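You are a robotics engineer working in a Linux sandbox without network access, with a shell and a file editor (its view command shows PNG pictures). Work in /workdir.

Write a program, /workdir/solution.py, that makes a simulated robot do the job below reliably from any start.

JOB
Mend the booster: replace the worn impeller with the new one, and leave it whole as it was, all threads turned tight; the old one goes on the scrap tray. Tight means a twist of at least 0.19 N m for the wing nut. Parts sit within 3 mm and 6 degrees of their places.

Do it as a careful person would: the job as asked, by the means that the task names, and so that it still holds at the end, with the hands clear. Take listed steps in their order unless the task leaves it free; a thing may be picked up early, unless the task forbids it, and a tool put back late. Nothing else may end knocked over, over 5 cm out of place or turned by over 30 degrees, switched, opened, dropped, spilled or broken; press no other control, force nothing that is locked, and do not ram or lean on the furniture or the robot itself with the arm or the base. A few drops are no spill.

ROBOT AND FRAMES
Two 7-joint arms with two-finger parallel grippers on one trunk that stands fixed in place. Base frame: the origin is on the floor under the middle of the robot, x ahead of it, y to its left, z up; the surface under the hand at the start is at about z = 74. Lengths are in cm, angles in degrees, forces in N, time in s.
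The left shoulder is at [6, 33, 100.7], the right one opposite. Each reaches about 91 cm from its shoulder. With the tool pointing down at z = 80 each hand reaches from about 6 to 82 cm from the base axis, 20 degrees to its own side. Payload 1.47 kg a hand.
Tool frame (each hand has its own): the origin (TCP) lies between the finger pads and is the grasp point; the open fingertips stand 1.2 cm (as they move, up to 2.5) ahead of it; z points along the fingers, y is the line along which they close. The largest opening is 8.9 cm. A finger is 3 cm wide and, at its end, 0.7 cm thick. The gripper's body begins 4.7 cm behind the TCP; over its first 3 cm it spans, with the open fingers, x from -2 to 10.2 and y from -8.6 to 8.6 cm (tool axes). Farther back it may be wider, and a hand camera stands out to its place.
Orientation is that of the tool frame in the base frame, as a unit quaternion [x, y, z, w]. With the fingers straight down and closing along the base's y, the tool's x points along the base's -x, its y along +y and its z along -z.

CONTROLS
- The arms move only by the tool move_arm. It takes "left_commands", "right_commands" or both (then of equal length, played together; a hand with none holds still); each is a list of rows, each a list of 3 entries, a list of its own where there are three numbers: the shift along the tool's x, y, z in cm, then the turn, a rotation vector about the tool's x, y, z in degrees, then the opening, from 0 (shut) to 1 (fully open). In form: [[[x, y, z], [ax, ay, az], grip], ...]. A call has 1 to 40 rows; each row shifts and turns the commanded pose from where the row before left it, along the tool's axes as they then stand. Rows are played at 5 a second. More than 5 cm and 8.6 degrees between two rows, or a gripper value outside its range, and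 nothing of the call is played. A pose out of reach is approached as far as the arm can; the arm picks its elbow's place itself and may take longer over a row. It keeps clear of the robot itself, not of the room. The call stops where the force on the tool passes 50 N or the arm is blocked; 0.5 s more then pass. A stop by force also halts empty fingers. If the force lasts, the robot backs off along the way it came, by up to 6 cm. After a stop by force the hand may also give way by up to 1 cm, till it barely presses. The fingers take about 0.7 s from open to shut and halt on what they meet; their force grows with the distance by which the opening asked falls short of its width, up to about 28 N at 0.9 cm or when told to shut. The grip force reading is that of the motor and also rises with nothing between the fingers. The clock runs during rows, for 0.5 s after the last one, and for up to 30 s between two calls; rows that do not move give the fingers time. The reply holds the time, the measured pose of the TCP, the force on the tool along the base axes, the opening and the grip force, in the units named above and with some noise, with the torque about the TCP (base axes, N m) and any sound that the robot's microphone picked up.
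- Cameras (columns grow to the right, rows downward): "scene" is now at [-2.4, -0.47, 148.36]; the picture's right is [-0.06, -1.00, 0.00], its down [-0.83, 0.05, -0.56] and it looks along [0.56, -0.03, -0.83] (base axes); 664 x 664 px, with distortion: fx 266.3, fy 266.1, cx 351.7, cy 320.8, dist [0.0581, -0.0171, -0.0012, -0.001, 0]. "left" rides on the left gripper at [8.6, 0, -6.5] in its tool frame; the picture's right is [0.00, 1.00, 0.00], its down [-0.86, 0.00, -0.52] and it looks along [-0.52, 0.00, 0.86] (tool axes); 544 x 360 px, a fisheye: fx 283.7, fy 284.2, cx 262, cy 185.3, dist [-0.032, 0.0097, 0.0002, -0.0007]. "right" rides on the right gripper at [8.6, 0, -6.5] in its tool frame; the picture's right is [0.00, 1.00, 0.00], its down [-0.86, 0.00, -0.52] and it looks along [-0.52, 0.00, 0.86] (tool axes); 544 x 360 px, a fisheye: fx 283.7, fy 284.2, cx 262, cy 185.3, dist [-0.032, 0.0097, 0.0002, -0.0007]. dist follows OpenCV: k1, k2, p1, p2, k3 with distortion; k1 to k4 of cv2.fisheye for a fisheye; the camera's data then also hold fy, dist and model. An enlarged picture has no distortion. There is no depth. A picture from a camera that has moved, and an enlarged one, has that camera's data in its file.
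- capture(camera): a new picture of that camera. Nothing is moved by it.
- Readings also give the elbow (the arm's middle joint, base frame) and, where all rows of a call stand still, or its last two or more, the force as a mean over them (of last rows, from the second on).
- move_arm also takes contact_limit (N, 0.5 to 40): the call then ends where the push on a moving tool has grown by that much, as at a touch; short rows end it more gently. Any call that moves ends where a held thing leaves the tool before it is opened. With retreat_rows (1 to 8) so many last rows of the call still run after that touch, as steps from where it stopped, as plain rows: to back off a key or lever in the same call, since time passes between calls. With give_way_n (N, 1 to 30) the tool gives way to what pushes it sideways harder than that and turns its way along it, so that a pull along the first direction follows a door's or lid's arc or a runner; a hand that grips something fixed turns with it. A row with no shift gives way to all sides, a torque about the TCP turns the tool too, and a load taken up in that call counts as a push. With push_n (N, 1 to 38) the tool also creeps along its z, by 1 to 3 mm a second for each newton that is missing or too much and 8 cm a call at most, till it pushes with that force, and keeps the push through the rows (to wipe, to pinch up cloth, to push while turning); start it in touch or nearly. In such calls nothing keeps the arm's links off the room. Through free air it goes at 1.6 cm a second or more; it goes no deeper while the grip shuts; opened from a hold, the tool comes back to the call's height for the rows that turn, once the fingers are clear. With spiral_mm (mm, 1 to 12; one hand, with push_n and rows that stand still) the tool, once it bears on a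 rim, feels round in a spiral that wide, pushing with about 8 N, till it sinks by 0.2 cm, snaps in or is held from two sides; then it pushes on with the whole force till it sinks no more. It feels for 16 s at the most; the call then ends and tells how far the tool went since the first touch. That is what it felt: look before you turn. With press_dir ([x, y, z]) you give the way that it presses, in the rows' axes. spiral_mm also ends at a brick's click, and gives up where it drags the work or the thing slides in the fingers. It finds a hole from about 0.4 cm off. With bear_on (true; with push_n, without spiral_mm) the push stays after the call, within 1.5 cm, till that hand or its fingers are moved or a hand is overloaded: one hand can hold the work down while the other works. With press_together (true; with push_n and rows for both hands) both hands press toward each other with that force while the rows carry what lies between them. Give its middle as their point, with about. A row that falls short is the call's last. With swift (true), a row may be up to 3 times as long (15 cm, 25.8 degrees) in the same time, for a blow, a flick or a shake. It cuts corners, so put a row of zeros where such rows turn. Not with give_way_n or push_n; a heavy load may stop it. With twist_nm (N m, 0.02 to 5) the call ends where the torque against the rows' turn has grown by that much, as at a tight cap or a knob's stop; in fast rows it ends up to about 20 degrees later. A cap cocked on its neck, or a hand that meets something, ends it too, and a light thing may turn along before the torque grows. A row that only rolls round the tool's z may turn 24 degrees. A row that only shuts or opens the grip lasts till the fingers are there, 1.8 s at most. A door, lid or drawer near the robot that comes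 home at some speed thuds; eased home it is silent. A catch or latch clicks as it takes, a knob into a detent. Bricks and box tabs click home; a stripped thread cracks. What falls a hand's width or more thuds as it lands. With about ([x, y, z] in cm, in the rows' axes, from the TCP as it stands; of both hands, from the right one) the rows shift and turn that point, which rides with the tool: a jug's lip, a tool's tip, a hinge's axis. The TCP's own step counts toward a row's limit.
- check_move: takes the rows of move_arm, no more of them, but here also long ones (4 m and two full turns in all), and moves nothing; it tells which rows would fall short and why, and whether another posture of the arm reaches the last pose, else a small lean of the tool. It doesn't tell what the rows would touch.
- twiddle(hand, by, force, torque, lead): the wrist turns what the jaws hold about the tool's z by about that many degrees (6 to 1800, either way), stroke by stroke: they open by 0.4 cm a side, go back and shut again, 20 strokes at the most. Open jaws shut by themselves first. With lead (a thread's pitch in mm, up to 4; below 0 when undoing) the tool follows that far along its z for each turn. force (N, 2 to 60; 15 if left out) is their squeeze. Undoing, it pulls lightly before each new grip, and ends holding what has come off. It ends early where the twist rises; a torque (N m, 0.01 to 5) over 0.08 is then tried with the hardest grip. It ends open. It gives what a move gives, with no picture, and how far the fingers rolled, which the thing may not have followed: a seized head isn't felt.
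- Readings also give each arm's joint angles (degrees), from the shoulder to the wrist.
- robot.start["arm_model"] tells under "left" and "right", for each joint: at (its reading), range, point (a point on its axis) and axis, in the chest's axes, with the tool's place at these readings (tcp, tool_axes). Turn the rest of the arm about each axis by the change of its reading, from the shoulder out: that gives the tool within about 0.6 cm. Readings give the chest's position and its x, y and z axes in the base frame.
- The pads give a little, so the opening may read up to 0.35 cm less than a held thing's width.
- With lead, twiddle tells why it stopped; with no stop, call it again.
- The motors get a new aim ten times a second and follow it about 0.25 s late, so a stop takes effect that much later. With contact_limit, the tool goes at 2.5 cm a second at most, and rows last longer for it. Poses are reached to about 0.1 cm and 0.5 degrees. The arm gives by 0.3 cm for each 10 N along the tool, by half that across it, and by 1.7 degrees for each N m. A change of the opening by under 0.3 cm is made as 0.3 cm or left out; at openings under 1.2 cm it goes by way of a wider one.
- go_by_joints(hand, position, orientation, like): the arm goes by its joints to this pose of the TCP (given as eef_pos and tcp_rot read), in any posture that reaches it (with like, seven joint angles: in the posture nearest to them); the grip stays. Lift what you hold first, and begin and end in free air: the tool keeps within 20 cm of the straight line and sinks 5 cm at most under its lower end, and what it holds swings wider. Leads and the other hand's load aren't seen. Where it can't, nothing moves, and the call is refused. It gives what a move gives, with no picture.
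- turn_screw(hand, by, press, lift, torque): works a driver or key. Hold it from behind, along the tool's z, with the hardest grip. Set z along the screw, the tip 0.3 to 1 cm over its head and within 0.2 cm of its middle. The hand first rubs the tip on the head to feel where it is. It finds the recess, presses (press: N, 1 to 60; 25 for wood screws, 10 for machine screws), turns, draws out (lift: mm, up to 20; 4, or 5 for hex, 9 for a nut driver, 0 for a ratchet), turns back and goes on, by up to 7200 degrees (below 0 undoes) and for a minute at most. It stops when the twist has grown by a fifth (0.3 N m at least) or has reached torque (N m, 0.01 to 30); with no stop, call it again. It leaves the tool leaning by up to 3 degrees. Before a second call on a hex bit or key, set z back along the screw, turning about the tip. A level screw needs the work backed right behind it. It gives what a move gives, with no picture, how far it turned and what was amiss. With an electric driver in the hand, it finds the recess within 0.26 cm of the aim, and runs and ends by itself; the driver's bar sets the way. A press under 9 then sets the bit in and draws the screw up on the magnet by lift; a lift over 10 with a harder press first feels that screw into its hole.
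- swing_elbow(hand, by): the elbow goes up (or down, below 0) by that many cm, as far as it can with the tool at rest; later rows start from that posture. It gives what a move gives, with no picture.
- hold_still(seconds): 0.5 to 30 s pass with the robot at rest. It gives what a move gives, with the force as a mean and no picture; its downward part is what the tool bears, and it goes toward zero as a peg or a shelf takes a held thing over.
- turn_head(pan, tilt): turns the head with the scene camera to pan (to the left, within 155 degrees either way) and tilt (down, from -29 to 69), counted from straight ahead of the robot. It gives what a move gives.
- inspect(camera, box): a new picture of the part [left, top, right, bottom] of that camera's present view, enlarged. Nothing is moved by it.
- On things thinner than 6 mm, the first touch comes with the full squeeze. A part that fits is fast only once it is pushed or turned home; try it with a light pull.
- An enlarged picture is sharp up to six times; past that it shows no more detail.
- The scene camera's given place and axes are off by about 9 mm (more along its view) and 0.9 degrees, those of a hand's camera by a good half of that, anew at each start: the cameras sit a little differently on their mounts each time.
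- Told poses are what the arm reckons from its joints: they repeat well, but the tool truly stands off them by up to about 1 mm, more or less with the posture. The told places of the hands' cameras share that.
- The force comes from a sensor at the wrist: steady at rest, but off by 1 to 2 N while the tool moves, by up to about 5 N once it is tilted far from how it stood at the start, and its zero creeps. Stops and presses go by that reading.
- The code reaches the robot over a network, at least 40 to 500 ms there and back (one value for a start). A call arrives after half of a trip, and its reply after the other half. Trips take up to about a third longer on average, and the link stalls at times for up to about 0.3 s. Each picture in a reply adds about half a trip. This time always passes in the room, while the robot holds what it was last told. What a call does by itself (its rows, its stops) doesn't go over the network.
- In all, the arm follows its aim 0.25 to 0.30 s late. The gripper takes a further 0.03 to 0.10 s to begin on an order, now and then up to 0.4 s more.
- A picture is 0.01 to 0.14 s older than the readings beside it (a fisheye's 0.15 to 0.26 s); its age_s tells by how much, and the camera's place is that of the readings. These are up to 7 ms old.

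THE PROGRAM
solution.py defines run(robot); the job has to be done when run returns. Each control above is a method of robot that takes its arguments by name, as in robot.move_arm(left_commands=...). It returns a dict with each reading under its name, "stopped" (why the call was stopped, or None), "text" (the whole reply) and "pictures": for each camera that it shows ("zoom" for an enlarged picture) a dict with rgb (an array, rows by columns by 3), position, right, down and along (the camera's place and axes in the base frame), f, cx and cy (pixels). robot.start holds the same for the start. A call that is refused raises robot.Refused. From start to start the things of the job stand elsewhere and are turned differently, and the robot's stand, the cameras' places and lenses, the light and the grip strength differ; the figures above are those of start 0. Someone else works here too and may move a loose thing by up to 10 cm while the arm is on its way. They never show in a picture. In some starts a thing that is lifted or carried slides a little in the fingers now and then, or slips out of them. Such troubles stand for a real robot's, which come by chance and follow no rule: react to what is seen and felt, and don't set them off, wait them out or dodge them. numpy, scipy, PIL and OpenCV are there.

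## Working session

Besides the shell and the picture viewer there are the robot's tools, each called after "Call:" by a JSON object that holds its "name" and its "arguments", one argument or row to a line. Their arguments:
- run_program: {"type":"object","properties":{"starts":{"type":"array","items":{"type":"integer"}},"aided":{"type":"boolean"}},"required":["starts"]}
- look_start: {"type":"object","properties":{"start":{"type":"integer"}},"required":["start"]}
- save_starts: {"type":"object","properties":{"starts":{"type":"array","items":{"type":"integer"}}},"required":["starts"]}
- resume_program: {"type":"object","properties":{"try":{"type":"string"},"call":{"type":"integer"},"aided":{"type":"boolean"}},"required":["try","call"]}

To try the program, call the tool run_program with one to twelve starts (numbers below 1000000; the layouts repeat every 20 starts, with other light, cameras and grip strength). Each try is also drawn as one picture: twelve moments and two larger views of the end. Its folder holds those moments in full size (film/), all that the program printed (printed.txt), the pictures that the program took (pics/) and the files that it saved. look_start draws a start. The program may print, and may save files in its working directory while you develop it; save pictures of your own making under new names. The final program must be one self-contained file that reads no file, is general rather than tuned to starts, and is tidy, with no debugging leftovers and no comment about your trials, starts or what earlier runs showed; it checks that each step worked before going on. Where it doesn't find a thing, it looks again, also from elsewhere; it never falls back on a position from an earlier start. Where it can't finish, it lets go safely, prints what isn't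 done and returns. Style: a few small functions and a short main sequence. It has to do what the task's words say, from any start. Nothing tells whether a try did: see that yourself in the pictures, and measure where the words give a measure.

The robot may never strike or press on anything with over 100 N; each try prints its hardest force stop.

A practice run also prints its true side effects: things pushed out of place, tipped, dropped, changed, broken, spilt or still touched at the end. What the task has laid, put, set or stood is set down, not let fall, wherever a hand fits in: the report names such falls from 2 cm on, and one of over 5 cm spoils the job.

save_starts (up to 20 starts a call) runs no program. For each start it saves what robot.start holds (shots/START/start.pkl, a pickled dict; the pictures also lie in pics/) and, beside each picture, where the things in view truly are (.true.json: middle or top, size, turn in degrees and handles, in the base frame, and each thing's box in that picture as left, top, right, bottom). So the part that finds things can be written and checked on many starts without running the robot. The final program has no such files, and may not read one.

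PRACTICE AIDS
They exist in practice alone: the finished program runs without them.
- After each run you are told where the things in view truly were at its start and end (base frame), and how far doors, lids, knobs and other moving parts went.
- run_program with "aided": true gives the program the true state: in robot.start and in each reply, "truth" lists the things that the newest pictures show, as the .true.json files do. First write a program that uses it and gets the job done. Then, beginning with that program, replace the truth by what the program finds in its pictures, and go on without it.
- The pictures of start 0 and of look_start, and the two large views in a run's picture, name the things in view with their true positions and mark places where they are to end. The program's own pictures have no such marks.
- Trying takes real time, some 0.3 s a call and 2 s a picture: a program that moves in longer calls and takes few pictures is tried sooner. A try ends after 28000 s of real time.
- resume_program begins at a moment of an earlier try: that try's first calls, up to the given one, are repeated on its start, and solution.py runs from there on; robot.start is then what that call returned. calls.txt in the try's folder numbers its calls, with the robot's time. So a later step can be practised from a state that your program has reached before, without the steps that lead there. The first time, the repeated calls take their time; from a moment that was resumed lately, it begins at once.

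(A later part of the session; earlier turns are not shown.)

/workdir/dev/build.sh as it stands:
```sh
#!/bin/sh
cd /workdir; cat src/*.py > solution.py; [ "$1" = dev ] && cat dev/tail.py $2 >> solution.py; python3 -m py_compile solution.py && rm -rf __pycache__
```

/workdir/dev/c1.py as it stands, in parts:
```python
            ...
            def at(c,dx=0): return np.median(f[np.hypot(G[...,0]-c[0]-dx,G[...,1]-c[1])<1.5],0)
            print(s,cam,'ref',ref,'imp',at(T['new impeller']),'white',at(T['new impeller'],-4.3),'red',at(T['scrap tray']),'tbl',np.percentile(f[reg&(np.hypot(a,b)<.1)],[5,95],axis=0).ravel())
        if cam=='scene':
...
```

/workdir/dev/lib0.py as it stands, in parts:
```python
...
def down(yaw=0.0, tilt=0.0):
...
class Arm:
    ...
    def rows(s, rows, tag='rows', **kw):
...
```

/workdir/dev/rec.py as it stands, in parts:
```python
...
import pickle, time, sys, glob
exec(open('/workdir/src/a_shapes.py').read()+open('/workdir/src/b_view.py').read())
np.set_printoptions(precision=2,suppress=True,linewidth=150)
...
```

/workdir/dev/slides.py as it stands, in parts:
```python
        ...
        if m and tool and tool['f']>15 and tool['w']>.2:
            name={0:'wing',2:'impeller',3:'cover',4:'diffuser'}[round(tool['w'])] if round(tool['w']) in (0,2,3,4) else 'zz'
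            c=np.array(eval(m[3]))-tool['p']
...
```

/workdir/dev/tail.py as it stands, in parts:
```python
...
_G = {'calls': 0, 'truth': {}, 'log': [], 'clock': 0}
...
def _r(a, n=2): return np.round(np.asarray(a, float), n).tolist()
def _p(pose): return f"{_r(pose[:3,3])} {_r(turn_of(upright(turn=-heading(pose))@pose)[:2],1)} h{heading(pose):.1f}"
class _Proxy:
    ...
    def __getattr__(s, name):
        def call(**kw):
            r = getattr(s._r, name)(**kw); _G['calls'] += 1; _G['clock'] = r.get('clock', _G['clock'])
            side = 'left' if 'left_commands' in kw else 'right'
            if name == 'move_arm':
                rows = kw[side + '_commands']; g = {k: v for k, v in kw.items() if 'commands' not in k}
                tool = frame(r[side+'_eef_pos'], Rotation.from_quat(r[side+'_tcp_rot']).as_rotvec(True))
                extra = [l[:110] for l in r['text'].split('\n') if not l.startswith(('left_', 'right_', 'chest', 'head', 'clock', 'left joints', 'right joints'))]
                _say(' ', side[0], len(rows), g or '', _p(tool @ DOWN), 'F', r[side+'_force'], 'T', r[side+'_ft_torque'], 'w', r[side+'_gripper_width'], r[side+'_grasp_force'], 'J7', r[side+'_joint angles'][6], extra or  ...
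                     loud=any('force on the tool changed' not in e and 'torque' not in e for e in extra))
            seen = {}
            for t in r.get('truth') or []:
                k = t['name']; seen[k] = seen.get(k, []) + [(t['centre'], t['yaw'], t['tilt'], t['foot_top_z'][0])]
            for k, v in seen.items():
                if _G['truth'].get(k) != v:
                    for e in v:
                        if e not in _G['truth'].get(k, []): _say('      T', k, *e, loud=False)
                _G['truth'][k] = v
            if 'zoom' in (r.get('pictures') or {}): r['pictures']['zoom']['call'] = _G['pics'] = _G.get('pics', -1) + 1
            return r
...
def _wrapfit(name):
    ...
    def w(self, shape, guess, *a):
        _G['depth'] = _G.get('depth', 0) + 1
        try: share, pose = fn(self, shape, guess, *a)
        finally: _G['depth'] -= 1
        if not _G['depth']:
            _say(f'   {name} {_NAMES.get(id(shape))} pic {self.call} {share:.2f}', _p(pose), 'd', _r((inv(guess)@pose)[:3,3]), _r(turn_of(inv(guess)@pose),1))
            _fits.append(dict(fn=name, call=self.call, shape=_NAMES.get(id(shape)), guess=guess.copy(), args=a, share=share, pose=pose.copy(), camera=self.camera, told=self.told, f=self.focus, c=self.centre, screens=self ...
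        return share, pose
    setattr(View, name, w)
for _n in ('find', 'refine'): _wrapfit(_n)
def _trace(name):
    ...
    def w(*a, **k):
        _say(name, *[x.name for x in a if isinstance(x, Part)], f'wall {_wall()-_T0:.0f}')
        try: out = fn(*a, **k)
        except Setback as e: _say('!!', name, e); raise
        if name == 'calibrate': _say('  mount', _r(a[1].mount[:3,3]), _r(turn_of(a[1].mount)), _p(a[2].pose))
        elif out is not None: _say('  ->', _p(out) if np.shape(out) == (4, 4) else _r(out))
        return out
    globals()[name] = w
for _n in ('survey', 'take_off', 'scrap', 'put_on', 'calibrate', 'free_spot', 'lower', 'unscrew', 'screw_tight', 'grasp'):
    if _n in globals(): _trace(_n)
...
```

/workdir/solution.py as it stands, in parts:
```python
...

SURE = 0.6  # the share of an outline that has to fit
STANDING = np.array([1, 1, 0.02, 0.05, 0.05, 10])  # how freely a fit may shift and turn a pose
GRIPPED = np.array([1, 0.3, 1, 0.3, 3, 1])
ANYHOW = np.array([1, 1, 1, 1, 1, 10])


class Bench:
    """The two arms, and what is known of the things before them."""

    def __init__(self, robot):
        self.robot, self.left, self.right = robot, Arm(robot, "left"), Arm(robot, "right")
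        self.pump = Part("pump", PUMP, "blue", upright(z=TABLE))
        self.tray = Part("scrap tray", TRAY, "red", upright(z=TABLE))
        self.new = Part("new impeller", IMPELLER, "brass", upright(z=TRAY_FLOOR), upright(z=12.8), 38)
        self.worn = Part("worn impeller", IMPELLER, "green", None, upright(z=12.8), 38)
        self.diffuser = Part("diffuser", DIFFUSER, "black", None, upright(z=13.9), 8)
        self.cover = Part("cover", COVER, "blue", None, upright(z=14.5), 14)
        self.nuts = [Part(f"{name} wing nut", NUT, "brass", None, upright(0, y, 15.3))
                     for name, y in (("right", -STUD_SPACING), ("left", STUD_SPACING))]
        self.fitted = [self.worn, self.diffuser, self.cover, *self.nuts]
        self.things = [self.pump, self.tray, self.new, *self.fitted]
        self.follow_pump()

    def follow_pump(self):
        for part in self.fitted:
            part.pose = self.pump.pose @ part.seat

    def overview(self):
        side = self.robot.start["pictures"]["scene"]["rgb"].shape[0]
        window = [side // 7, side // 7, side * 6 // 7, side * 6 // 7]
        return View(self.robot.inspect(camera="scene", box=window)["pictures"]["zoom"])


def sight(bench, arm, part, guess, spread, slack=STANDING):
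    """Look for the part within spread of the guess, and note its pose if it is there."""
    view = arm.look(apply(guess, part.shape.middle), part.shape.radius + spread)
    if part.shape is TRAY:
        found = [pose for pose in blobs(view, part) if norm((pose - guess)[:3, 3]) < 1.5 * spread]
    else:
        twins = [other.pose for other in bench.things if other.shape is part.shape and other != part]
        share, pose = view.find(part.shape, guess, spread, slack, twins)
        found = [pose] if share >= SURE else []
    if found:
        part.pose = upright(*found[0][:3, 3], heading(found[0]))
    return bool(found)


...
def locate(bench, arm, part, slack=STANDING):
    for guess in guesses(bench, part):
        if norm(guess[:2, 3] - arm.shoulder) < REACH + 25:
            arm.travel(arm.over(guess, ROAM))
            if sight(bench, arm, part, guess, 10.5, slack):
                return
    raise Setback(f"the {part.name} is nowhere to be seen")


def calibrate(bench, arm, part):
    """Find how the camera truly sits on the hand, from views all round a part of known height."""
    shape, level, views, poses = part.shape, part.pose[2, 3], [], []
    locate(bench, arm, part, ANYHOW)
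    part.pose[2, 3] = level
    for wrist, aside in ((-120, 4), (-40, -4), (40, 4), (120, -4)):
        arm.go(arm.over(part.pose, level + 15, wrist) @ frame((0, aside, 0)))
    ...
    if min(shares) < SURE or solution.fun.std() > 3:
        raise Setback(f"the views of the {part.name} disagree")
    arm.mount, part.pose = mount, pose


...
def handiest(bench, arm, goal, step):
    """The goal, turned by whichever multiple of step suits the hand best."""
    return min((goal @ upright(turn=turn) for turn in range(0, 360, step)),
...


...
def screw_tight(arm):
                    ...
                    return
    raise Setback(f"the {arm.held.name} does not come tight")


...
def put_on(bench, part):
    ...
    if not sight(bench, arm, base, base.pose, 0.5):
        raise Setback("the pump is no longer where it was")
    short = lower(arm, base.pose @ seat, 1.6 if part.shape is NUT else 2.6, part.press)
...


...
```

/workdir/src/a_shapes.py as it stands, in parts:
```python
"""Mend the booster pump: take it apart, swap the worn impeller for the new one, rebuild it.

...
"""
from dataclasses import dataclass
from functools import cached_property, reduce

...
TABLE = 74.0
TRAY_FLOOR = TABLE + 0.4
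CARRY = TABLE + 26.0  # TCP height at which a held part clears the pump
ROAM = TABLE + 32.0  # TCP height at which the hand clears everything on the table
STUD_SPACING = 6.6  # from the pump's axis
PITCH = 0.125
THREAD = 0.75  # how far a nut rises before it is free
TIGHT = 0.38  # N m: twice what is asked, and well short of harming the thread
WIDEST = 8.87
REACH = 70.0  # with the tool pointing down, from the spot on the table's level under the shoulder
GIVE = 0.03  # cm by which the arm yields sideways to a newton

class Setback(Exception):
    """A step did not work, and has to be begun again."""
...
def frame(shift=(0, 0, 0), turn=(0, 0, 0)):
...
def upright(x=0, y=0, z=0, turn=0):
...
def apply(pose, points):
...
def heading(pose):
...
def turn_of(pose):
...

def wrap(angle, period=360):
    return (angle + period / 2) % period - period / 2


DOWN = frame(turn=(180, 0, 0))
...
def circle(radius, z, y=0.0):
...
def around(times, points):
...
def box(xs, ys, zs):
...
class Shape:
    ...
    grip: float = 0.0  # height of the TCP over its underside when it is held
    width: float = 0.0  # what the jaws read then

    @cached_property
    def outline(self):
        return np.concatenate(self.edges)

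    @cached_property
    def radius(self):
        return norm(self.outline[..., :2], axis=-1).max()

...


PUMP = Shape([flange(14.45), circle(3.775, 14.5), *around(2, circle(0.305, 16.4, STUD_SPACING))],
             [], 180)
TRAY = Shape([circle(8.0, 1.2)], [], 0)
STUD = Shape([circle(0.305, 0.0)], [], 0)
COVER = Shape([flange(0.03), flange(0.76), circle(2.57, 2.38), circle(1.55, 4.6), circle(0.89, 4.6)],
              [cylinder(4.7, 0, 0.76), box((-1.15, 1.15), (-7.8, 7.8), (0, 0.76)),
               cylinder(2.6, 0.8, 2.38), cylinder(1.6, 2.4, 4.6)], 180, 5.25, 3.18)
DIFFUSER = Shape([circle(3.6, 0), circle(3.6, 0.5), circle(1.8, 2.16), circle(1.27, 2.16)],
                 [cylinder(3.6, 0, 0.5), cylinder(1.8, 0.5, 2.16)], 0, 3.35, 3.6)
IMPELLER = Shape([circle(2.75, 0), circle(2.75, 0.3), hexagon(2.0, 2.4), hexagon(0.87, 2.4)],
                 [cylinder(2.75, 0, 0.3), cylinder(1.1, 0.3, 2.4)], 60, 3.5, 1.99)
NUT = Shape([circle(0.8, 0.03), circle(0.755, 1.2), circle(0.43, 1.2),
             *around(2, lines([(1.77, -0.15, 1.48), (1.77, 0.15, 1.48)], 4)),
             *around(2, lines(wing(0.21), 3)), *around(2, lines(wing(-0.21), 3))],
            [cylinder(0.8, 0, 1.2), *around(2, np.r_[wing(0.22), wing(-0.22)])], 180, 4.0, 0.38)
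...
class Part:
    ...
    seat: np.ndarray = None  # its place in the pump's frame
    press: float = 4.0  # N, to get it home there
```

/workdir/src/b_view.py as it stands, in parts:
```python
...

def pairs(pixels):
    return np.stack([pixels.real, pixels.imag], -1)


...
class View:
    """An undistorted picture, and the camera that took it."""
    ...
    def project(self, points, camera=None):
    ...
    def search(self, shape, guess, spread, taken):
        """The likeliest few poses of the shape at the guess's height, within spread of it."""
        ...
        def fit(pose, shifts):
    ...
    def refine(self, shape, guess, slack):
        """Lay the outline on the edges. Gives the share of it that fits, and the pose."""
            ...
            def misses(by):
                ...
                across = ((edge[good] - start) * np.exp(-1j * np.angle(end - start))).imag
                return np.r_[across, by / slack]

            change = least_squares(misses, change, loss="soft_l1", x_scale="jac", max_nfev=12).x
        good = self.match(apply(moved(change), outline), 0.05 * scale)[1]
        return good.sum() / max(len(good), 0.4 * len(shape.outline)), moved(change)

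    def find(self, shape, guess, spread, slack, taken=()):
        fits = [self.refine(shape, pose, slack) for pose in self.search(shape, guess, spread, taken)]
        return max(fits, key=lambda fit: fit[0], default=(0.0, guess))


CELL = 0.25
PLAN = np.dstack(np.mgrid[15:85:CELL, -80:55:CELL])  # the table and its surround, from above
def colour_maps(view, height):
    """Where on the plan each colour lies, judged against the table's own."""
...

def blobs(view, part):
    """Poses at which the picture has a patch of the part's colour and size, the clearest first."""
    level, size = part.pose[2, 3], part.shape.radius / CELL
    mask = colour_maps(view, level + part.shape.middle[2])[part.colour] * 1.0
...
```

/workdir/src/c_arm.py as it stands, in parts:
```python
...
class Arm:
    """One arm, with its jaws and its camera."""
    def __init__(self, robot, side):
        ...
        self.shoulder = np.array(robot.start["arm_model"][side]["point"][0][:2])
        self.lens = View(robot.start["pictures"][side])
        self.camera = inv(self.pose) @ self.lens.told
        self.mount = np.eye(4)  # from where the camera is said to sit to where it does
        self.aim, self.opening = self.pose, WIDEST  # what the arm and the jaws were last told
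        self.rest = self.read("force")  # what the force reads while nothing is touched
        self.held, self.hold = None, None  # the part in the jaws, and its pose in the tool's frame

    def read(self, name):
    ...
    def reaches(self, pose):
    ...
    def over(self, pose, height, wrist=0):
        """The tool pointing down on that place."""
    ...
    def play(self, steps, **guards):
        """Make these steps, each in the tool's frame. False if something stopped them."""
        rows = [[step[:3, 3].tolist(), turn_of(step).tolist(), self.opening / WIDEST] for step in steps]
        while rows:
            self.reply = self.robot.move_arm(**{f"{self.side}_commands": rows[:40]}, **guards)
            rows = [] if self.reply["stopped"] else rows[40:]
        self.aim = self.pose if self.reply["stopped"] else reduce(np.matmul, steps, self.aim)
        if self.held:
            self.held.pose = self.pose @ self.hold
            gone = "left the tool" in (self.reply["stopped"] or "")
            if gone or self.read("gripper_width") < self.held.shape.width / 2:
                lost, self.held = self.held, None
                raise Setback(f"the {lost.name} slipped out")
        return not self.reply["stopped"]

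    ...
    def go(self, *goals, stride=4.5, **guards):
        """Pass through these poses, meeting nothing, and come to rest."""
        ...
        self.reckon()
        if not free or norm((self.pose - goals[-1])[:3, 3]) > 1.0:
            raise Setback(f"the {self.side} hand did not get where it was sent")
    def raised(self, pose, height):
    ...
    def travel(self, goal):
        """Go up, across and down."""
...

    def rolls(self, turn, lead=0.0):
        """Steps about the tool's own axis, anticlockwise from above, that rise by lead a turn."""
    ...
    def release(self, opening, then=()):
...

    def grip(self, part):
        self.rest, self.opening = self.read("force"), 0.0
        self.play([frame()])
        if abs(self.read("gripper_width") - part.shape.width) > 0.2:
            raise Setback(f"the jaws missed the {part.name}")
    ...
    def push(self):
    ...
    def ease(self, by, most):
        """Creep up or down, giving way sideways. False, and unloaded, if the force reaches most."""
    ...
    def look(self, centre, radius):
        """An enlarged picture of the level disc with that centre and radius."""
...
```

```bash
cd /workdir && mkdir -p old && cp -r src old/src_v2
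python3 - <<'E'
def sub(path, old, new):
    s = open(path).read(); assert s.count(old) == 1, (path, old, s.count(old)); open(path, 'w').write(s.replace(old, new))
A, B, C = 'src/a_shapes.py', 'src/b_view.py', 'src/c_arm.py'
sub(A, "from dataclasses import dataclass\n", "from contextlib import suppress\nfrom dataclasses import dataclass\n")
sub(A, '''def wrap(angle, period=360):
    return (angle + period / 2) % period - period / 2
''', '''def wrap(angle):
    return (angle + 180) % 360 - 180


def tilt(pose):
    return np.degrees(np.arcsin(norm(pose[:2, 2])))


def apart(one, other):
    return norm((one - other)[:3, 3])


def levelled(pose, height):
    return upright(*pose[:2, 3], height, heading(pose))
''')
sub(B, '''def pairs(pixels):''', '''SURE = 0.6  # the share of an outline that has to fit
STANDING = np.array([1, 1, 0.003, 0.01, 0.01, 10])  # how freely a fit may shift and turn a pose
GRIPPED = np.array([1, 0.3, 1, 0.5, 3, 3])
ANYHOW = np.array([1, 1, 1, 3, 3, 10])
LEANS = [frame(turn=turn) for size in (10, 22) for turn in around(8, (size, 0, 0))]


def pairs(pixels):''')
sub(B, '''                return np.r_[across, by / slack]

            change = least_squares(misses, change, loss="soft_l1", x_scale="jac", max_nfev=12).x
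''', '''                return np.r_[across / (1 + across ** 2 / 4) ** 0.25, by / slack]

            change = least_squares(misses, change, x_scale="jac", max_nfev=12).x
''')
sub(B, '''    def find(self, shape, guess, spread, slack, taken=()):
        fits = [self.refine(shape, pose, slack) for pose in self.search(shape, guess, spread, taken)]
        return max(fits, key=lambda fit: fit[0], default=(0.0, guess))
''', '''    def best(self, shape, guesses, slack):
        return max((self.refine(shape, guess, slack) for guess in guesses), key=lambda fit: fit[0])

    def find(self, shape, guess, spread, taken=()):
        """The best fit at the guess's height and lean, or else a clearly better one at others."""
        places = self.search(shape, guess, spread, taken) or [guess]
        share, pose = self.best(shape, places, STANDING)
        leaning = [place @ lean for place in places[:2] for lean in LEANS if share < 0.75]
        other_share, other = self.best(shape, [pose, *leaning], ANYHOW)
        return (share, pose) if share >= other_share - 0.12 else (other_share - 0.12, other)
''')
sub(B, '''def blobs(view, part):''', '''def blobs(view, part, level):''')
sub(B, '''    level, size = part.pose[2, 3], part.shape.radius / CELL''', '''    size = part.shape.radius / CELL''')
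sub(C, "        self.mount = np.eye(4)  # from where the camera is said to sit to where it does\n",
 "        self.mount = np.eye(4)  # from where the camera is said to sit to where it does\n        self.calibrated = False\n")
sub(C, '''        while rows:
            self.reply = self.robot.move_arm(**{f"{self.side}_commands": rows[:40]}, **guards)
''', '''        while rows:
            try:
                self.reply = self.robot.move_arm(**{f"{self.side}_commands": rows[:40]}, **guards)
            except self.robot.Refused as refusal:
                raise Setback(f"a move was refused: {refusal}") from refusal
''')
sub(C, '''                lost, self.held = self.held, None
''', '''                lost, self.held = self.held, None
                lost.pose = levelled(lost.pose, TABLE)
''')
sub(C, "        if not free or norm((self.pose - goals[-1])[:3, 3]) > 1.0:", "        if not free or apart(self.pose, goals[-1]) > 1.0:")
sub(C, '''    def rolls(self, turn, lead=0.0):''', '''    def face(self, place):
        """Hover over that place, or lean toward it if it is out of reach."""
        hover = self.over(place, ROAM)
        self.travel(hover @ frame(turn=(0, min(1.5 * norm((place - hover)[:2, 3]), 35), 0)))

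    def park(self):
        self.travel(self.over(upright(30, 1.4 * self.shoulder[1]), ROAM + 8))

    def rolls(self, turn, lead=0.0):''')
sub(C, '''    def grip(self, part):
        self.rest, self.opening = self.read("force"), 0.0
        self.play([frame()])
        if abs(self.read("gripper_width") - part.shape.width) > 0.2:''', '''    def grip(self, part, leeway=0.2):
        self.rest, self.opening = self.read("force"), 0.0
        self.play([frame()])
        if not -0.2 < self.read("gripper_width") - part.shape.width < leeway:''')
E
cat > src/d_job.py <<'E'


# -------------------------------------------------------------------------------------- finding

class Bench:
    """The two arms, and what is known of the things before them."""

    def __init__(self, robot):
        self.robot, self.left, self.right = robot, Arm(robot, "left"), Arm(robot, "right")
        self.arm = self.left  # the one at work
        self.pump = Part("pump", PUMP, "blue", upright(z=TABLE))
        self.tray = Part("scrap tray", TRAY, "red", upright(z=TABLE))
        self.new = Part("new impeller", IMPELLER, "brass", upright(z=TRAY_FLOOR), upright(z=12.8), 38)
        self.worn = Part("worn impeller", IMPELLER, "green", None, upright(z=12.8))
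        self.diffuser = Part("diffuser", DIFFUSER, "black", None, upright(z=13.9), 8)
        self.cover = Part("cover", COVER, "blue", None, upright(z=14.5), 12)
        self.nuts = [Part(f"{name} wing nut", NUT, "brass", None, upright(0, y, 15.3), 4)
                     for name, y in (("right", -STUD_SPACING), ("left", STUD_SPACING))]
        self.fitted = [self.worn, self.diffuser, self.cover, *self.nuts]
        self.things = [self.pump, self.tray, self.new, *self.fitted]
        for part in self.fitted:
            part.pose = self.pump.pose @ part.seat

    @property
    def top(self):
        """What tells from above where the pump stands."""
        return self.cover if self.cover in self.fitted else self.pump

    def note(self, part, pose):
        if part is self.top:
            change = levelled(pose, 0) @ inv(levelled(part.pose, 0))
            for member in (self.pump, *self.fitted):
                member.pose = change @ member.pose
        else:
            part.pose = pose

    def use(self, arm):
        if arm is not self.arm:
            self.arm.park()
            self.arm = arm

    def overview(self):
        side = self.robot.start["pictures"]["scene"]["rgb"].shape[0]
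        window = [side // 7, side // 7, side * 6 // 7, side * 6 // 7]
        return View(self.robot.inspect(camera="scene", box=window)["pictures"]["zoom"])


def sight(bench, part, guess, spread):
    """Look for the part within spread of the guess, and note its pose if it is there."""
    view = bench.arm.look(apply(guess, part.shape.middle), part.shape.radius + spread)
    if part is bench.tray:
        found = [pose for pose in blobs(view, part, TABLE) if apart(pose, guess) < 1.5 * spread]
    else:
        twins = [other.pose for other in bench.things if other.shape is part.shape and other != part]
        share, pose = view.find(part.shape, guess, spread, twins)
        found = [pose] if share >= SURE else []
    if found:
        bench.note(part, found[0])
    return bool(found)


def guesses(bench, part):
    """Where it was, on the pump, where the head sees its colour, and then all over the table."""
    last, loose = part.pose, part.seat is not None and part not in bench.fitted
    level = min(last[2, 3], TRAY_FLOOR) if loose else last[2, 3]
    if last[:2, 3].any():
        yield last
        for height in (THREAD, 0, 1.5, 2.2) if loose else ():
            yield upright(z=height) @ bench.pump.pose @ part.seat
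    yield from blobs(bench.overview(), part, level)[:4]
    grid = [upright(x, y, level, heading(last)) for x in (36, 54) for y in range(-66, 43, 18)]
    yield from sorted(grid, key=lambda place: apart(place, last))


def sightings(bench, part):
    """Go looking for the part, and yield whenever it seems to be in sight."""
    for guess in guesses(bench, part):
        if norm(guess[:2, 3] - bench.arm.shoulder) < REACH + 25:
            bench.arm.face(guess)
            if sight(bench, part, guess, 10.5):
                yield
    raise Setback(f"the {part.name} is nowhere to be seen")


def locate(bench, part):
    next(sightings(bench, part))


def calibrate(bench, part):
    """Find how the camera truly sits on the hand, from views all round a part of known height."""
    arm, shape, level, views, poses = bench.arm, part.shape, part.pose[2, 3], [], []
    locate(bench, part)
    part.pose = levelled(part.pose, level)
    for wrist, aside in ((-120, 4), (-40, -4), (40, 4), (120, -4)):
        arm.travel(arm.over(part.pose, level + 15, wrist) @ frame((0, aside, 0)))
        views.append(arm.look(apply(part.pose, shape.middle), shape.radius + 2))
        poses.append(views[-1].find(shape, part.pose, 3)[1])
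    points, values = shape.outline[:, 0], np.r_[np.zeros(6), part.pose[:2, 3], heading(part.pose)]

    def unpack(by):
        return frame(by[:3], by[3:6]), upright(by[6], by[7], level, by[8])

    def misses(by, seen):
        mount, pose = unpack(by)
        expected = [view.project(apply(pose, points), view.told @ mount) for view in views]
        return pairs(np.subtract(expected, seen)).ravel()

    for _ in range(3):
        seen = [view.project(apply(pose, points)) for view, pose in zip(views, poses)]
        solution = least_squares(misses, values, loss="soft_l1", args=[seen])
        values = solution.x
        mount, pose = unpack(values)
        for view in views:
            view.camera = view.told @ mount
        shares, poses = zip(*[view.refine(shape, pose, ANYHOW) for view in views])
    if min(shares) < SURE or solution.fun.std() > 3:
        raise Setback(f"the views of the {part.name} disagree")
    arm.mount, arm.calibrated = mount, True
    bench.note(part, pose)


def free_spot(bench, part, arms):
    """A near place on bare table, well within these arms' reach, with room for the hand."""
    table = ndimage.median_filter(colour_maps(bench.overview(), TABLE)["table"], 5)
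    room = ndimage.distance_transform_edt(np.pad(table, 1))[1:-1, 1:-1] * CELL
    for other in bench.things:
        if other != part:
            room = np.minimum(room, norm(PLAN - other.pose[:2, 3], axis=2) - other.shape.radius)
    merit = np.minimum(room, 11.5) + 3 * np.minimum(room, part.shape.radius + 2.5)
    merit += 2 * np.minimum(norm(PLAN - bench.pump.pose[:2, 3], axis=2), 21)
    merit -= 0.15 * norm(PLAN - part.pose[:2, 3], axis=2)
    for arm in arms:
        out = norm(PLAN - arm.shoulder, axis=2)
        merit -= 0.4 * np.maximum(out, REACH - 11) + 4 * abs(out - out.clip(30, REACH - 6))
    return upright(*PLAN.reshape(-1, 2)[merit.argmax()], TABLE)


# ------------------------------------------------------------------------------------- handling

def clearance(bench, tool):
    """How far the hand's body and camera stay from the pump's axis, below the pump's top."""
    points = apply(tool, HAND) - bench.pump.pose[:3, 3]
    return norm(points[points[:, 2] < 19.5, :2], axis=1).min(initial=99)


def awkwardness(bench, tool):
    return 3 * max(11 - clearance(bench, tool), 0) + (bench.arm.wrist(tool) / 110) ** 6


def best_grip(bench, part):
    """The tool's pose on the part. Close beside the pump, it has to lean away from it."""
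    poses = [part.pose] + [bench.pump.pose @ part.seat] * (part.shape in (COVER, DIFFUSER))
    turns = range(0, 360, part.shape.symmetry if part.shape in (NUT, IMPELLER) else 90)
    grip = min((upright(z=part.shape.grip, turn=turn) @ DOWN for turn in turns),
               key=lambda grip: sum(awkwardness(bench, pose @ grip) for pose in poses))
    if part.pose[2, 3] > TABLE + 5 or clearance(bench, part.pose @ grip) > 8.3:
        return grip
    tips = 0.8 if part.shape is NUT else part.shape.grip - FINGER + 0.6
    leaning = frame((0, 0, tips), (0, 25, 0)) @ upright(z=FINGER) @ DOWN
    return min((upright(turn=turn) @ leaning for turn in range(0, 360, 15)),
               key=lambda grip: awkwardness(bench, part.pose @ grip))


def grasp(bench, part):
    """Find the part and close the jaws on it. Tells whether they hold it squarely."""
    arm = bench.arm
    arm.opening = WIDEST
    for _ in sightings(bench, bench.top if part in bench.fitted else part):
        grip = best_grip(bench, part)
        square = tilt(grip) < 1
        arm.opening = part.shape.opening if square else 4.8
        arm.travel(part.pose @ grip @ upright(z=-6))
        if sight(bench, part, part.pose, 0.8):
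            break
    arm.go(part.pose @ grip, stride=0.5, contact_limit=6)
    arm.grip(part, 0.2 if square else 3.5)
    return square


def check_hold(arm):
    """See how the part sits in the jaws by now. A nut is hidden by them, and goes by feel."""
    part = arm.held
    if part.shape is not NUT:
        view = arm.look(apply(part.pose, part.shape.middle), part.shape.radius + 1)
        view.screens = view.screens[:2]
        slides = [part.pose @ upright(z=-depth, turn=turn)
                  for depth in (0, 0.4, 0.8, 1.2, 1.6, -0.4, -0.8) for turn in (0, -4, 4)]
        share, pose = view.best(part.shape, slides, GRIPPED)
        if share >= SURE:
            part.pose, arm.hold = pose, inv(arm.pose) @ pose


def lower(arm, goal, height, press=0):
    """Lower the held part by feel from that height on to the goal, and press it home."""
    part, tool = arm.held, goal @ inv(arm.hold)
    arm.go(upright(z=height + 1) @ tool, upright(z=height) @ tool, stride=0.8)
    arm.rest = arm.read("force")
    touched = not arm.play(arm.steps(arm.aim, upright(z=-0.8) @ tool, 0.15), contact_limit=2.5)
    if touched and press:
        arm.ease(-3, press)
    if apart(part.pose, goal) > 0.25:
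        check_hold(arm)
    if not touched or abs((part.pose - goal)[2, 3]) > (0.75 if part.shape is NUT else 0.3):
        raise Setback(f"the {part.name} does not come to rest where it should")


def let_go(arm):
    arm.release(arm.read("gripper_width") + 1, [upright(z=-step) for step in (0.5, 1.5, 2, 2, 0)])


def handiest(bench, goal, step):
    """The goal, turned by whichever multiple of step suits the hand best."""
    return min((goal @ upright(turn=turn) for turn in range(0, 360, step)),
               key=lambda pose: awkwardness(bench, pose @ inv(bench.arm.hold)))


def set_down(bench, spot):
    arm, part, goal = bench.arm, bench.arm.held, handiest(bench, spot, 15)
    arm.travel(upright(z=3.5) @ goal @ inv(arm.hold))
    check_hold(arm)
    lower(arm, goal, 1.5)
    part.pose = levelled(part.pose, goal[2, 3])
    let_go(arm)


def put_aside(bench, *other_arms):
    set_down(bench, free_spot(bench, bench.arm.held, [bench.arm, *other_arms]))


def strokes(arm, way):
    """Yields the rolls of stroke after stroke and the nut's rise, and takes it anew between them.

    The hand follows the nut's height by the turns made, and its axis by the side force.
    """
    nut = arm.held
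    (*axis, level), seat = nut.pose[:3, 3], TABLE + nut.seat[2, 3]
    for _ in range(18):
        turn = way * max(90 - way * arm.wrist(arm.aim), 0)
        level = np.clip(level + PITCH * turn / 360, seat, seat + THREAD)
        yield arm.rolls(turn, PITCH), level - seat
        axis = axis + 0.4 * GIVE * arm.push[:2]
        nut.pose = upright(*axis, level, heading(arm.pose))
        centred = nut.pose @ upright(z=NUT.grip) @ DOWN
        arm.release(4.6, arm.steps(arm.aim, centred, 1) + arm.rolls(-180 * way))
        arm.grip(nut)


def unscrew(arm):
    for rolls, rise in strokes(arm, 1):
        if not arm.play(rolls, twist_nm=0.7):
            return False
        if rise > THREAD - 0.05 and arm.ease(1.0, 2.2):
            return True
    return False


def catch_thread(arm):
    """Give the nut its first turn under a light push, and try with a light pull that it holds."""
    rolls = arm.rolls(-150 - arm.wrist(arm.aim), PITCH)
    if not arm.play([upright(z=0.1), *rolls], twist_nm=0.15) or arm.ease(1.0, 2.2):
        raise Setback(f"the {arm.held.name} does not catch its thread")


def screw_tight(arm):
    slack = arm.read("ft_torque")[2]
    for rolls, _ in strokes(arm, -1):
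        if not arm.play(rolls, twist_nm=0.12):
            for _ in range(10):
                arm.play(arm.rolls(-4, PITCH))
                if arm.read("ft_torque")[2] - slack >= TIGHT:
                    return
    raise Setback(f"the {arm.held.name} does not come tight")


def draw_out(bench):
    """Free the held part from the pump, if that is where it is."""
    arm, part = bench.arm, bench.arm.held
    if apart(part.pose, bench.pump.pose @ part.seat) < 4:
        if not (arm.ease(1.0, 2.2) or unscrew(arm) if part.shape is NUT else arm.ease(2.2, 36)):
            raise Setback(f"the {part.name} does not come off")
    if part in bench.fitted:
        bench.fitted.remove(part)


def pick_up(bench, part):
    if not grasp(bench, part):
        put_aside(bench)
        grasp(bench, part)
    draw_out(bench)


# ---------------------------------------------------------------------------------------- steps

def survey(bench, part):
    bench.use(bench.right)
    calibrate(bench, part)
    locate(bench, bench.new)


def take_off(bench, part, *other_arms):
    bench.use(bench.right)
    pick_up(bench, part)
    put_aside(bench, *other_arms)


def scrap(bench, part):
    """A tray beyond the right arm's reach is served by the left one, by way of the table."""
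    locate(bench, bench.tray)
    if bench.right.reaches(bench.tray.pose) and bench.right.reaches(part.pose):
        bench.use(bench.right)
    else:
        if not bench.left.calibrated or not bench.left.reaches(part.pose):
            take_off(bench, part, bench.left)
        bench.use(bench.left)
        if not bench.left.calibrated:
            calibrate(bench, part)
    pick_up(bench, part)
    set_down(bench, levelled(bench.tray.pose, TRAY_FLOOR))
    locate(bench, part)
    locate(bench, bench.tray)
    if apart(part.pose, bench.tray.pose) > 2.5:
        raise Setback(f"the {part.name} is not in the middle of the scrap tray")


def line_up(bench, part):
    """Bring the held part over its seat, and see from there exactly where that is."""
    arm, mark, goal = bench.arm, bench.pump, bench.pump.pose @ part.seat
    if part.shape is NUT:
        goal = handiest(bench, goal @ upright(z=THREAD, turn=-40), 180) @ upright(turn=50)
        mark = Part("stud", STUD, "", levelled(goal, TABLE + STUD_HEIGHT))
    elif part.shape is IMPELLER:
        goal = handiest(bench, goal, 60)
    seat = inv(mark.pose) @ goal
    arm.travel(upright(z=6.5) @ goal @ inv(arm.hold) @ frame((-0.5 * part.shape.width, 0, 0)))
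    check_hold(arm)
    if not sight(bench, mark, mark.pose, 0.5):
        raise Setback("the pump is no longer where it was")
    return mark.pose @ seat


def put_on(bench, part):
    bench.use(bench.right)
    pick_up(bench, part)
    lower(bench.arm, line_up(bench, part), 1.2 if part.shape is NUT else 3.5, part.press)
    if part.shape is NUT:
        catch_thread(bench.arm)
    bench.fitted.append(part)
    if part.shape is NUT:
        screw_tight(bench.arm)
    let_go(bench.arm)
    seat = bench.pump.pose @ part.seat
    view = bench.arm.look(apply(seat, part.shape.middle), part.shape.radius + 1)
    share, part.pose = view.find(part.shape, levelled(part.pose, seat[2, 3]), 0.5)
    if share < SURE or apart(part.pose, seat) > 0.3 or tilt(part.pose) > 4:
        raise Setback(f"the {part.name} does not sit in its place")


def recover(bench):
    """Put down what is carried, take the hand clear and see where the pump stands."""
    arm = bench.arm
    for _ in range(3):
        with suppress(Setback):
            if arm.held and arm.held not in bench.fitted:
                draw_out(bench)
                put_aside(bench)
    with suppress(Setback):
        if arm.pose[2, 3] < CARRY:
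            let_go(arm)
        arm.opening = WIDEST
        arm.go(arm.raised(arm.aim, ROAM))
        if arm is bench.right:
            locate(bench, bench.top)


def attempt(bench, step, part):
    for _ in range(6):
        try:
            step(bench, part)
            return True
        except Setback as setback:
            print(f"Setback: {setback}.")
            recover(bench)
    return False


def run(robot):
    bench = Bench(robot)
    steps = [(survey, bench.cover),
             *[(take_off, part) for part in (*bench.nuts, bench.cover, bench.diffuser)],
             (scrap, bench.worn),
             *[(put_on, part) for part in (bench.new, bench.diffuser, bench.cover, *bench.nuts)]]
    while steps and attempt(bench, *steps[0]):
        steps.pop(0)
    with suppress(Setback):
        bench.arm.park()
    left = ", ".join(f"{step.__name__.replace('_', ' ')} the {part.name}" for step, part in steps)
    print(f"Not done: {left}." if steps else "The booster is mended.")
E
python3 - <<'E'
def sub(path, old, new):
    s = open(path).read(); assert s.count(old) == 1, (path, old, s.count(old)); open(path, 'w').write(s.replace(old, new))
A='/workdir/src/a_shapes.py'
sub(A, "PITCH = 0.125\n", "STUD_HEIGHT = 16.4\nPITCH = 0.125\n")
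sub(A, "WIDEST = 8.87\n", "WIDEST = 8.87\nFINGER = 2.6  # from the TCP to the tips of the nearly shut fingers\n")
sub(A, "circle(0.305, 16.4, STUD_SPACING)", "circle(0.305, STUD_HEIGHT, STUD_SPACING)")
sub(A, '''    @cached_property
    def outline(self):''', '''    @cached_property
    def opening(self):
        return max(self.width + 0.9, 2.4)

    @cached_property
    def outline(self):''')
sub(A, "PUMP = Shape(", '''HAND = np.r_[box(np.linspace(-2, 10.2, 4), np.linspace(-8.6, 8.6, 5), [-4.7]),
             box(np.linspace(-4.5, 10.5, 4), np.linspace(-8.6, 8.6, 5), [-8, -14])]
PUMP = Shape(''')
sub(A, "    press: float = 4.0", "    press: float = 0.0")
T='/workdir/dev/tail.py'
sub(T, "_r(a[1].mount[:3,3]), _r(turn_of(a[1].mount)), _p(a[2].pose))", "_r(a[0].arm.mount[:3,3]), _r(turn_of(a[0].arm.mount)), _p(a[1].pose))")
sub(T, "for _n in ('find', 'refine'): _wrapfit(_n)", "for _n in ('find', 'best'): _wrapfit(_n)")
sub(T, "        if not _G['depth']:\n", "        if not _G['depth']:\n            if name == 'best': guess = guess[0]\n")
sub(T, "'screw_tight', 'grasp')", "'screw_tight', 'grasp', 'recover', 'catch_thread', 'line_up')")
E
dev/build.sh dev && echo ok
```

```text
ok
```

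```bash
cd /workdir && cat > dev/sub.py <<'E'
def sub(path, old, new):
    path='/workdir/'+{'a':'src/a_shapes.py','b':'src/b_view.py','c':'src/c_arm.py','d':'src/d_job.py','t':'dev/tail.py'}.get(path,path)
    s = open(path).read(); assert s.count(old) == 1, (path, old, s.count(old)); open(path, 'w').write(s.replace(old, new))
E
cd dev && python3 - <<'E'
from sub import sub
sub('d', "arm.wrist(arm.aim), 0)", "arm.wrist(arm.aim), 5)")
sub('d', '''        if not bench.left.calibrated or not bench.left.reaches(part.pose):
''', '''        ready = bench.left.calibrated and bench.left.reaches(part.pose)
        if bench.right.reaches(part.pose) and not ready:
''')
sub('d', "def lower(arm, goal, height, press=0):", "def lower(arm, goal, height, press):")
sub('d', "    lower(arm, goal, 1.5)\n", "    lower(arm, goal, 1.5, 1.5)\n")
sub('d', '''    touched = not arm.play(arm.steps(arm.aim, upright(z=-0.8) @ tool, 0.15), contact_limit=2.5)
    if touched and press:
        arm.ease(-3, press)
''', '''    way = arm.steps(arm.aim, upright(z=-0.8) @ tool, 0.15)
    afloat = arm.play(way, contact_limit=2.5) or arm.ease(-3, press)
''')
sub('d', "    if not touched or abs(", "    if afloat or abs(")
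E
cd .. && dev/build.sh dev && cat > dev/t5.py <<'E'
from rec import *
for run in sys.argv[1:]:
  for f in fits(run):
    if f['fn']!='find': continue
    v=view(f); t=time.time(); a=f['args']
    s,p=v.find(f['S'],f['guess'],a[0],a[-1] if isinstance(a[-1],list) else ())
    d=inv(f['pose'])@p
    flag = abs(s-f['share'])>.07 or norm(d[:2,3])>.05 or tilt(p)>1
    if flag: print(run[-7:],f['call'],f['shape'],a[0],f"{f['share']:.2f}->{s:.2f}",d[:3,3],f'z {f["guess"][2,3]:.2f} {p[2,3]:.2f} tilt {tilt(p):.1f} {time.time()-t:.1f}s')
E
cd dev && (python3 t5.py 017_start7 017_start4 > /tmp/a.txt & python3 t5.py 017_start3 017_start12 > /tmp/b.txt; wait; cat /tmp/a.txt /tmp/b.txt)
```

```text
_start7 1 COVER 10.5 0.86->0.85 [0.08 0.04 0.23] z 88.50 88.50 tilt 0.0 5.0s
_start7 2 COVER 3 0.82->0.80 [-0.05 -0.04  0.18] z 88.50 88.50 tilt 0.0 2.0s
_start7 4 COVER 3 0.79->0.78 [0.07 0.03 0.17] z 88.50 88.50 tilt 0.0 2.0s
_start7 5 COVER 3 0.80->0.78 [-0.06  0.02  0.16] z 88.50 88.50 tilt 0.0 1.9s
_start7 25 IMPELLER 0.8 0.97->0.95 [-0.05  0.   -0.08] z 86.80 86.80 tilt 0.0 0.5s
_start7 28 IMPELLER 10.5 1.00->0.95 [ 0.06  0.14 -0.58] z 74.07 74.07 tilt 0.1 1.1s
_start7 29 IMPELLER 3 0.96->0.99 [-0.03  0.07  0.17] z 74.07 74.07 tilt 0.0 0.7s
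_start7 30 IMPELLER 3 0.97->0.99 [-0.03 -0.06  0.15] z 74.07 74.07 tilt 0.0 0.8s
_start7 31 IMPELLER 3 0.98->0.99 [ 0.   -0.06  0.11] z 74.07 74.07 tilt 0.0 0.5s
_start7 32 IMPELLER 3 0.99->0.99 [0.05 0.03 0.14] z 74.07 74.07 tilt 0.0 1.0s
_start7 51 DIFFUSER 0.8 0.89->0.84 [ 0.17 -0.    0.11] z 87.95 87.95 tilt 0.4 0.4s
_start4 1 COVER 10.5 0.88->0.86 [-0.09 -0.11 -0.46] z 88.50 88.50 tilt 0.0 3.5s
_start4 2 COVER 3 0.83->0.71 [-0. -0. -0.] z 88.50 89.17 tilt 0.8 4.6s
_start4 3 COVER 3 0.79->0.67 [0. 0. 0.] z 88.50 89.00 tilt 0.9 5.4s
_start4 4 COVER 3 0.83->0.71 [-0.  0.  0.] z 88.50 89.12 tilt 0.8 4.6s
_start4 5 COVER 3 0.83->0.71 [ 0.23 -0.02 -0.44] z 88.50 88.50 tilt 0.0 4.2s
_start4 17 NUT 10.5 0.33->0.32 [-2.45 -4.28 -0.  ] z 96.01 96.01 tilt 0.0 5.8s
_start4 21 NUT 10.5 0.32->0.41 [-0.33  0.08 -2.38] z 96.01 93.62 tilt 15.4 3.3s
_start4 23 NUT 10.5 0.28->0.30 [0.33 1.78 1.65] z 96.01 97.66 tilt 10.2 2.9s
_start3 1 COVER 10.5 0.87->0.79 [0.13 0.07 0.29] z 88.50 88.50 tilt 0.0 5.7s
_start3 2 COVER 3 0.80->0.68 [-0.09 -0.14  0.25] z 88.50 88.50 tilt 0.0 4.1s
_start3 3 COVER 3 0.81->0.78 [ 0.12 -0.03  0.2 ] z 88.50 88.50 tilt 0.0 1.9s
_start3 4 COVER 3 0.79->0.73 [0.1  0.07 0.23] z 88.50 88.50 tilt 0.0 4.9s
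_start3 5 COVER 3 0.82->0.75 [-0.25  0.09  0.42] z 88.50 88.50 tilt 0.0 2.4s
_start3 18 DIFFUSER 10.5 0.91->0.92 [0.07 0.02 0.16] z 87.90 87.90 tilt 0.0 1.7s
_start3 19 DIFFUSER 0.8 0.90->0.83 [-0.13 -0.02 -0.18] z 87.74 87.74 tilt 0.0 0.4s
_start3 42 DIFFUSER 0.8 0.92->0.84 [0.13 0.02 0.13] z 87.94 87.94 tilt 0.2 0.4s
start12 2 COVER 3 0.80->0.78 [-0.07 -0.02  0.13] z 88.50 88.50 tilt 0.0 2.4s
start12 3 COVER 3 0.77->0.69 [ 0.05 -0.08  0.2 ] z 88.50 88.50 tilt 0.0 4.7s
start12 4 COVER 3 0.78->0.79 [ 0.07 -0.    0.13] z 88.50 88.50 tilt 0.0 2.5s
start12 5 COVER 3 0.80->0.78 [-0.04  0.05  0.15] z 88.50 88.50 tilt 0.0 2.5s
start12 18 DIFFUSER 10.5 0.89->0.89 [ 0.1  -0.01  0.01] z 87.90 87.90 tilt 0.0 4.0s
start12 28 IMPELLER 10.5 0.33->0.33 [-0.43  0.25  0.  ] z 92.52 92.52 tilt 0.2 3.8s
start12 31 IMPELLER 10.5 0.28->0.29 [-0.17 -0.32 -0.  ] z 92.52 92.52 tilt 0.0 3.9s
start12 37 IMPELLER 10.5 0.36->0.63 [ 0.4  -0.75 -1.73] z 92.52 90.79 tilt 2.4 3.3s
start12 38 IMPELLER 10.5 0.35->0.35 [-0.06  0.03  0.  ] z 92.52 92.52 tilt 0.0 5.0s
start12 40 IMPELLER 10.5 0.48->0.50 [-0.66  0.01  0.  ] z 92.52 92.52 tilt 0.0 3.7s
start12 41 IMPELLER 10.5 0.54->0.54 [ 0.3 -0.6  0. ] z 92.52 92.52 tilt 0.0 3.3s
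start12 42 IMPELLER 10.5 0.52->0.67 [ 7.1  17.   -1.93] z 92.52 90.59 tilt 3.0 2.4s
start12 43 IMPELLER 10.5 0.32->0.67 [-0.16 -0.18 -1.86] z 92.52 90.66 tilt 3.2 2.5s
start12 44 IMPELLER 10.5 0.05->0.00 [ 0.26  0.15 -0.  ] z 92.52 92.52 tilt 0.0 1.6s
```

```bash
cd /workdir/dev && cat > t6.py <<'E'
from rec import *
seats={'COVER':14.5,'DIFFUSER':13.9,'IMPELLER':12.8,'NUT':15.3}
for run in sys.argv[1:]:
  F=[f for f in fits(run) if f['fn']=='find' and f['args'][0]>5]
  P=[f for f in F if f['shape']=='PUMP']; C=[f for f in F if f['shape']=='COVER'][-2:-1]
  for f,name in zip(P+C,['IMPELLER','DIFFUSER','COVER','NUT']):
    v=view(f); out=[]
    for h in (.75,0,1.5,2.2):
        g=levelled(f['pose'],74+seats[name]+h)
        s,p=v.find(globals()[name],g,10.5); out.append(f'{s:.2f} {(p-g)[:3,3].round(1)}')
    print(run[-7:],name,*out)
E
(python3 t6.py 017_start7 017_start5 > /tmp/a.txt & python3 t6.py 017_start8 017_start10 > /tmp/b.txt; wait; cat /tmp/a.txt /tmp/b.txt)
```

```text
_start7 IMPELLER 0.51 [-0.2 -0.2 -1.2] 0.53 [-0.1 -0.2  0. ] 0.54 [ 0.4  0.2 -0. ] 0.55 [0.5 0.2 0. ]
_start7 DIFFUSER 0.67 [0.3 0.  0. ] 0.71 [ 0.1  0.1 -0. ] 0.68 [ 0.4  0.1 -0. ] 0.53 [ 1.2 -0.4  0. ]
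_start7 COVER 0.40 [1.9 0.5 0. ] 0.48 [-0.  -0.  -0.8] 0.40 [ 2.1  0.5 -0. ] 0.34 [ 2.5 -0.6 -0. ]
_start7 NUT 0.28 [ 0.9  2.1 -0. ] 0.31 [6.3 4.  0. ] 0.30 [ 8.2 -6.9 -0. ] 0.32 [ 8.2 -6.7  0. ]
_start5 IMPELLER 0.55 [ 0.1 -0.  -0.3] 0.55 [-0. -0. -0.] 0.56 [ 0.1 -0.  -1.1] 0.55 [ 0.4  0.1 -0.4]
_start5 DIFFUSER 0.69 [0.3 0.  0. ] 0.67 [ 0.2  0.1 -0. ] 0.69 [ 0.5  0.  -0. ] 0.51 [ 1.1 -0.5  0. ]
_start5 COVER 0.38 [1.9 0.2 0. ] 0.43 [-0.  -0.  -0.8] 0.34 [ 2.1  0.2 -0. ] 0.32 [2.2 0.3 0. ]
_start5 NUT 0.20 [0.5 1.7 0. ] 0.30 [-0.1 -6.5 -0. ] 0.26 [ 1.8  1.6 -0. ] 0.23 [ 2.3  1.4 -0. ]
_start8 IMPELLER 0.60 [-0.  -0.1 -0.7] 0.58 [-0.1 -0.1 -0.2] 0.58 [ 0.4  0.1 -0. ] 0.55 [ 0.4  0.1 -0.4]
_start8 DIFFUSER 0.72 [0.3 0.  0. ] 0.71 [ 0.1  0.1 -0. ] 0.73 [ 0.5  0.1 -0. ] 0.61 [ 0.4  0.1 -0.9]
_start8 COVER 0.39 [ 2. -0. -0.] 0.50 [-0.   0.  -0.9] 0.37 [ 2.1  0.3 -0. ] 0.33 [2.2 0.2 0. ]
_start8 NUT 0.26 [5.6 3.7 0. ] 0.31 [ 6.7 -0.6 -0. ] 0.31 [ 5.7  3.6 -0. ] 0.23 [ 2.4 -1.   0. ]
start10 IMPELLER 0.49 [ 0.3 -0.  -0. ] 0.50 [ 0.1 -0.1  0.1] 0.55 [ 0.4  0.3 -0. ] 0.55 [ 0.3  0.3 -1.1]
start10 DIFFUSER 0.75 [0.2 0.1 0. ] 0.70 [ 0.   0.2 -0. ] 0.69 [ 0.4  0.3 -0. ] 0.51 [1.3 0.  0. ]
start10 COVER 0.49 [1.5 1.  0. ] 0.48 [ 0.1 -0.  -0.7] 0.43 [ 1.7  1.2 -0. ] 0.39 [ 1.7  1.3 -0. ]
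start10 NUT 0.43 [ 3.4  4.6 -0. ] 0.48 [ 3.5  4.3 -0. ] 0.45 [ 3.6  4.6 -0. ] 0.28 [1.6 2.2 0. ]
```

```bash
cd /workdir/dev && cat > scores.py <<'E'
from rec import *
import collections
R=collections.defaultdict(list)
for d in sorted(sum([glob.glob(f'/workdir/runs/{a}*') for a in sys.argv[1:]], [])):
    for f in fits(d.split('/')[-1]):
        R[f['shape'],f['fn'],f['args'][0] if f['fn']=='find' else 0].append(round(f['share'],2))
for k in sorted(R): print(k,len(R[k]),*[f'{x:.2f}' for x in sorted(x for x in R[k] if x>.55)[:12]],'low:',sum(x<=.55 for x in R[k]))
E
python3 scores.py 016 017
```

```text
('COVER', 'find', 0.8) 31 0.79 0.80 0.80 0.82 0.83 0.83 0.83 0.84 0.84 0.84 0.84 0.84 low: 0
('COVER', 'find', 3) 64 0.76 0.76 0.76 0.77 0.77 0.77 0.77 0.77 0.77 0.77 0.77 0.78 low: 0
('COVER', 'find', 10.5) 54 0.79 0.82 0.85 0.85 0.86 0.86 0.86 0.86 0.87 0.87 0.87 0.87 low: 0
('COVER', 'refine', 0) 217 0.76 0.76 0.76 0.76 0.76 0.76 0.76 0.76 0.76 0.76 0.76 0.76 low: 4
('DIFFUSER', 'find', 0.8) 32 0.88 0.89 0.90 0.90 0.91 0.91 0.91 0.92 0.93 0.93 0.93 0.93 low: 0
('DIFFUSER', 'find', 10.5) 23 0.85 0.87 0.89 0.89 0.89 0.90 0.90 0.90 0.91 0.93 0.93 0.95 low: 0
('DIFFUSER', 'refine', 0) 23 0.78 0.81 0.85 0.86 0.86 0.87 0.88 0.88 0.88 0.88 0.89 0.90 low: 0
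('IMPELLER', 'find', 0.8) 34 0.77 0.85 0.86 0.87 0.88 0.88 0.90 0.92 0.93 0.93 0.93 0.94 low: 0
('IMPELLER', 'find', 3) 16 0.93 0.94 0.96 0.96 0.97 0.97 0.98 0.98 0.98 0.98 0.98 0.99 low: 0
('IMPELLER', 'find', 10.5) 54 0.83 0.86 0.87 0.87 0.87 0.88 0.88 0.89 0.90 0.90 0.90 0.91 low: 16
('IMPELLER', 'refine', 0) 71 0.88 0.92 0.92 0.92 0.93 0.94 0.94 0.94 0.94 0.94 0.94 0.94 low: 2
('NUT', 'find', 0.8) 61 0.83 0.84 0.84 0.84 0.86 0.86 0.86 0.86 0.87 0.87 0.88 0.88 low: 0
('NUT', 'find', 10.5) 81 0.71 0.71 0.72 0.73 0.74 0.74 0.74 0.75 0.75 0.75 0.75 0.75 low: 34
('NUT', 'refine', 0) 44 0.64 0.66 0.68 0.69 0.69 0.69 0.70 0.73 0.73 0.76 0.77 0.78 low: 0
('PUMP', 'find', 0.5) 27 0.77 0.78 0.79 0.79 0.79 0.81 0.81 0.81 0.81 0.83 0.83 0.83 low: 0
('PUMP', 'find', 10.5) 28 0.88 0.89 0.89 0.90 0.91 0.92 0.92 0.92 0.92 0.93 0.93 0.93 low: 0
('STUD', 'find', 0.5) 14 1.00 1.00 1.00 1.00 1.00 1.00 1.00 1.00 1.00 1.00 1.00 1.00 low: 0
```

```bash
cd /workdir/dev && python3 - <<'E'
from sub import sub
sub('b', "SURE = 0.6  # the share of an outline that has to fit\n", "")
sub('a', "GIVE = 0.03", "SURE = 0.6  # the share of an outline that has to lie on a picture's edges\nGIVE = 0.03")
sub('a', "    width: float = 0.0  # what the jaws read then\n", "    width: float = 0.0  # what the jaws read then\n    sure: float = SURE  # more for a shape that the pump's own rings resemble\n")
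sub('a', "180, 5.25, 3.18)", "180, 5.25, 3.18, 0.66)")
sub('a', "0, 3.35, 3.6)", "0, 3.35, 3.6, 0.77)")
sub('a', "60, 3.5, 1.99)", "60, 3.5, 1.99, 0.7)")
sub('b', '''        other_share, other = self.best(shape, [pose, *leaning], ANYHOW)
        return (share, pose) if share >= other_share - 0.12 else (other_share - 0.12, other)
''', '''        askew = self.best(shape, [pose, *leaning], ANYHOW)
        return askew if askew[0] > share + 0.1 else (share, pose)
''')
sub('d', "        found = [pose] if share >= SURE else []", "        found = [pose] if share >= part.shape.sure else []")
E
cd .. && dev/build.sh dev
```

```text
(no output)
```

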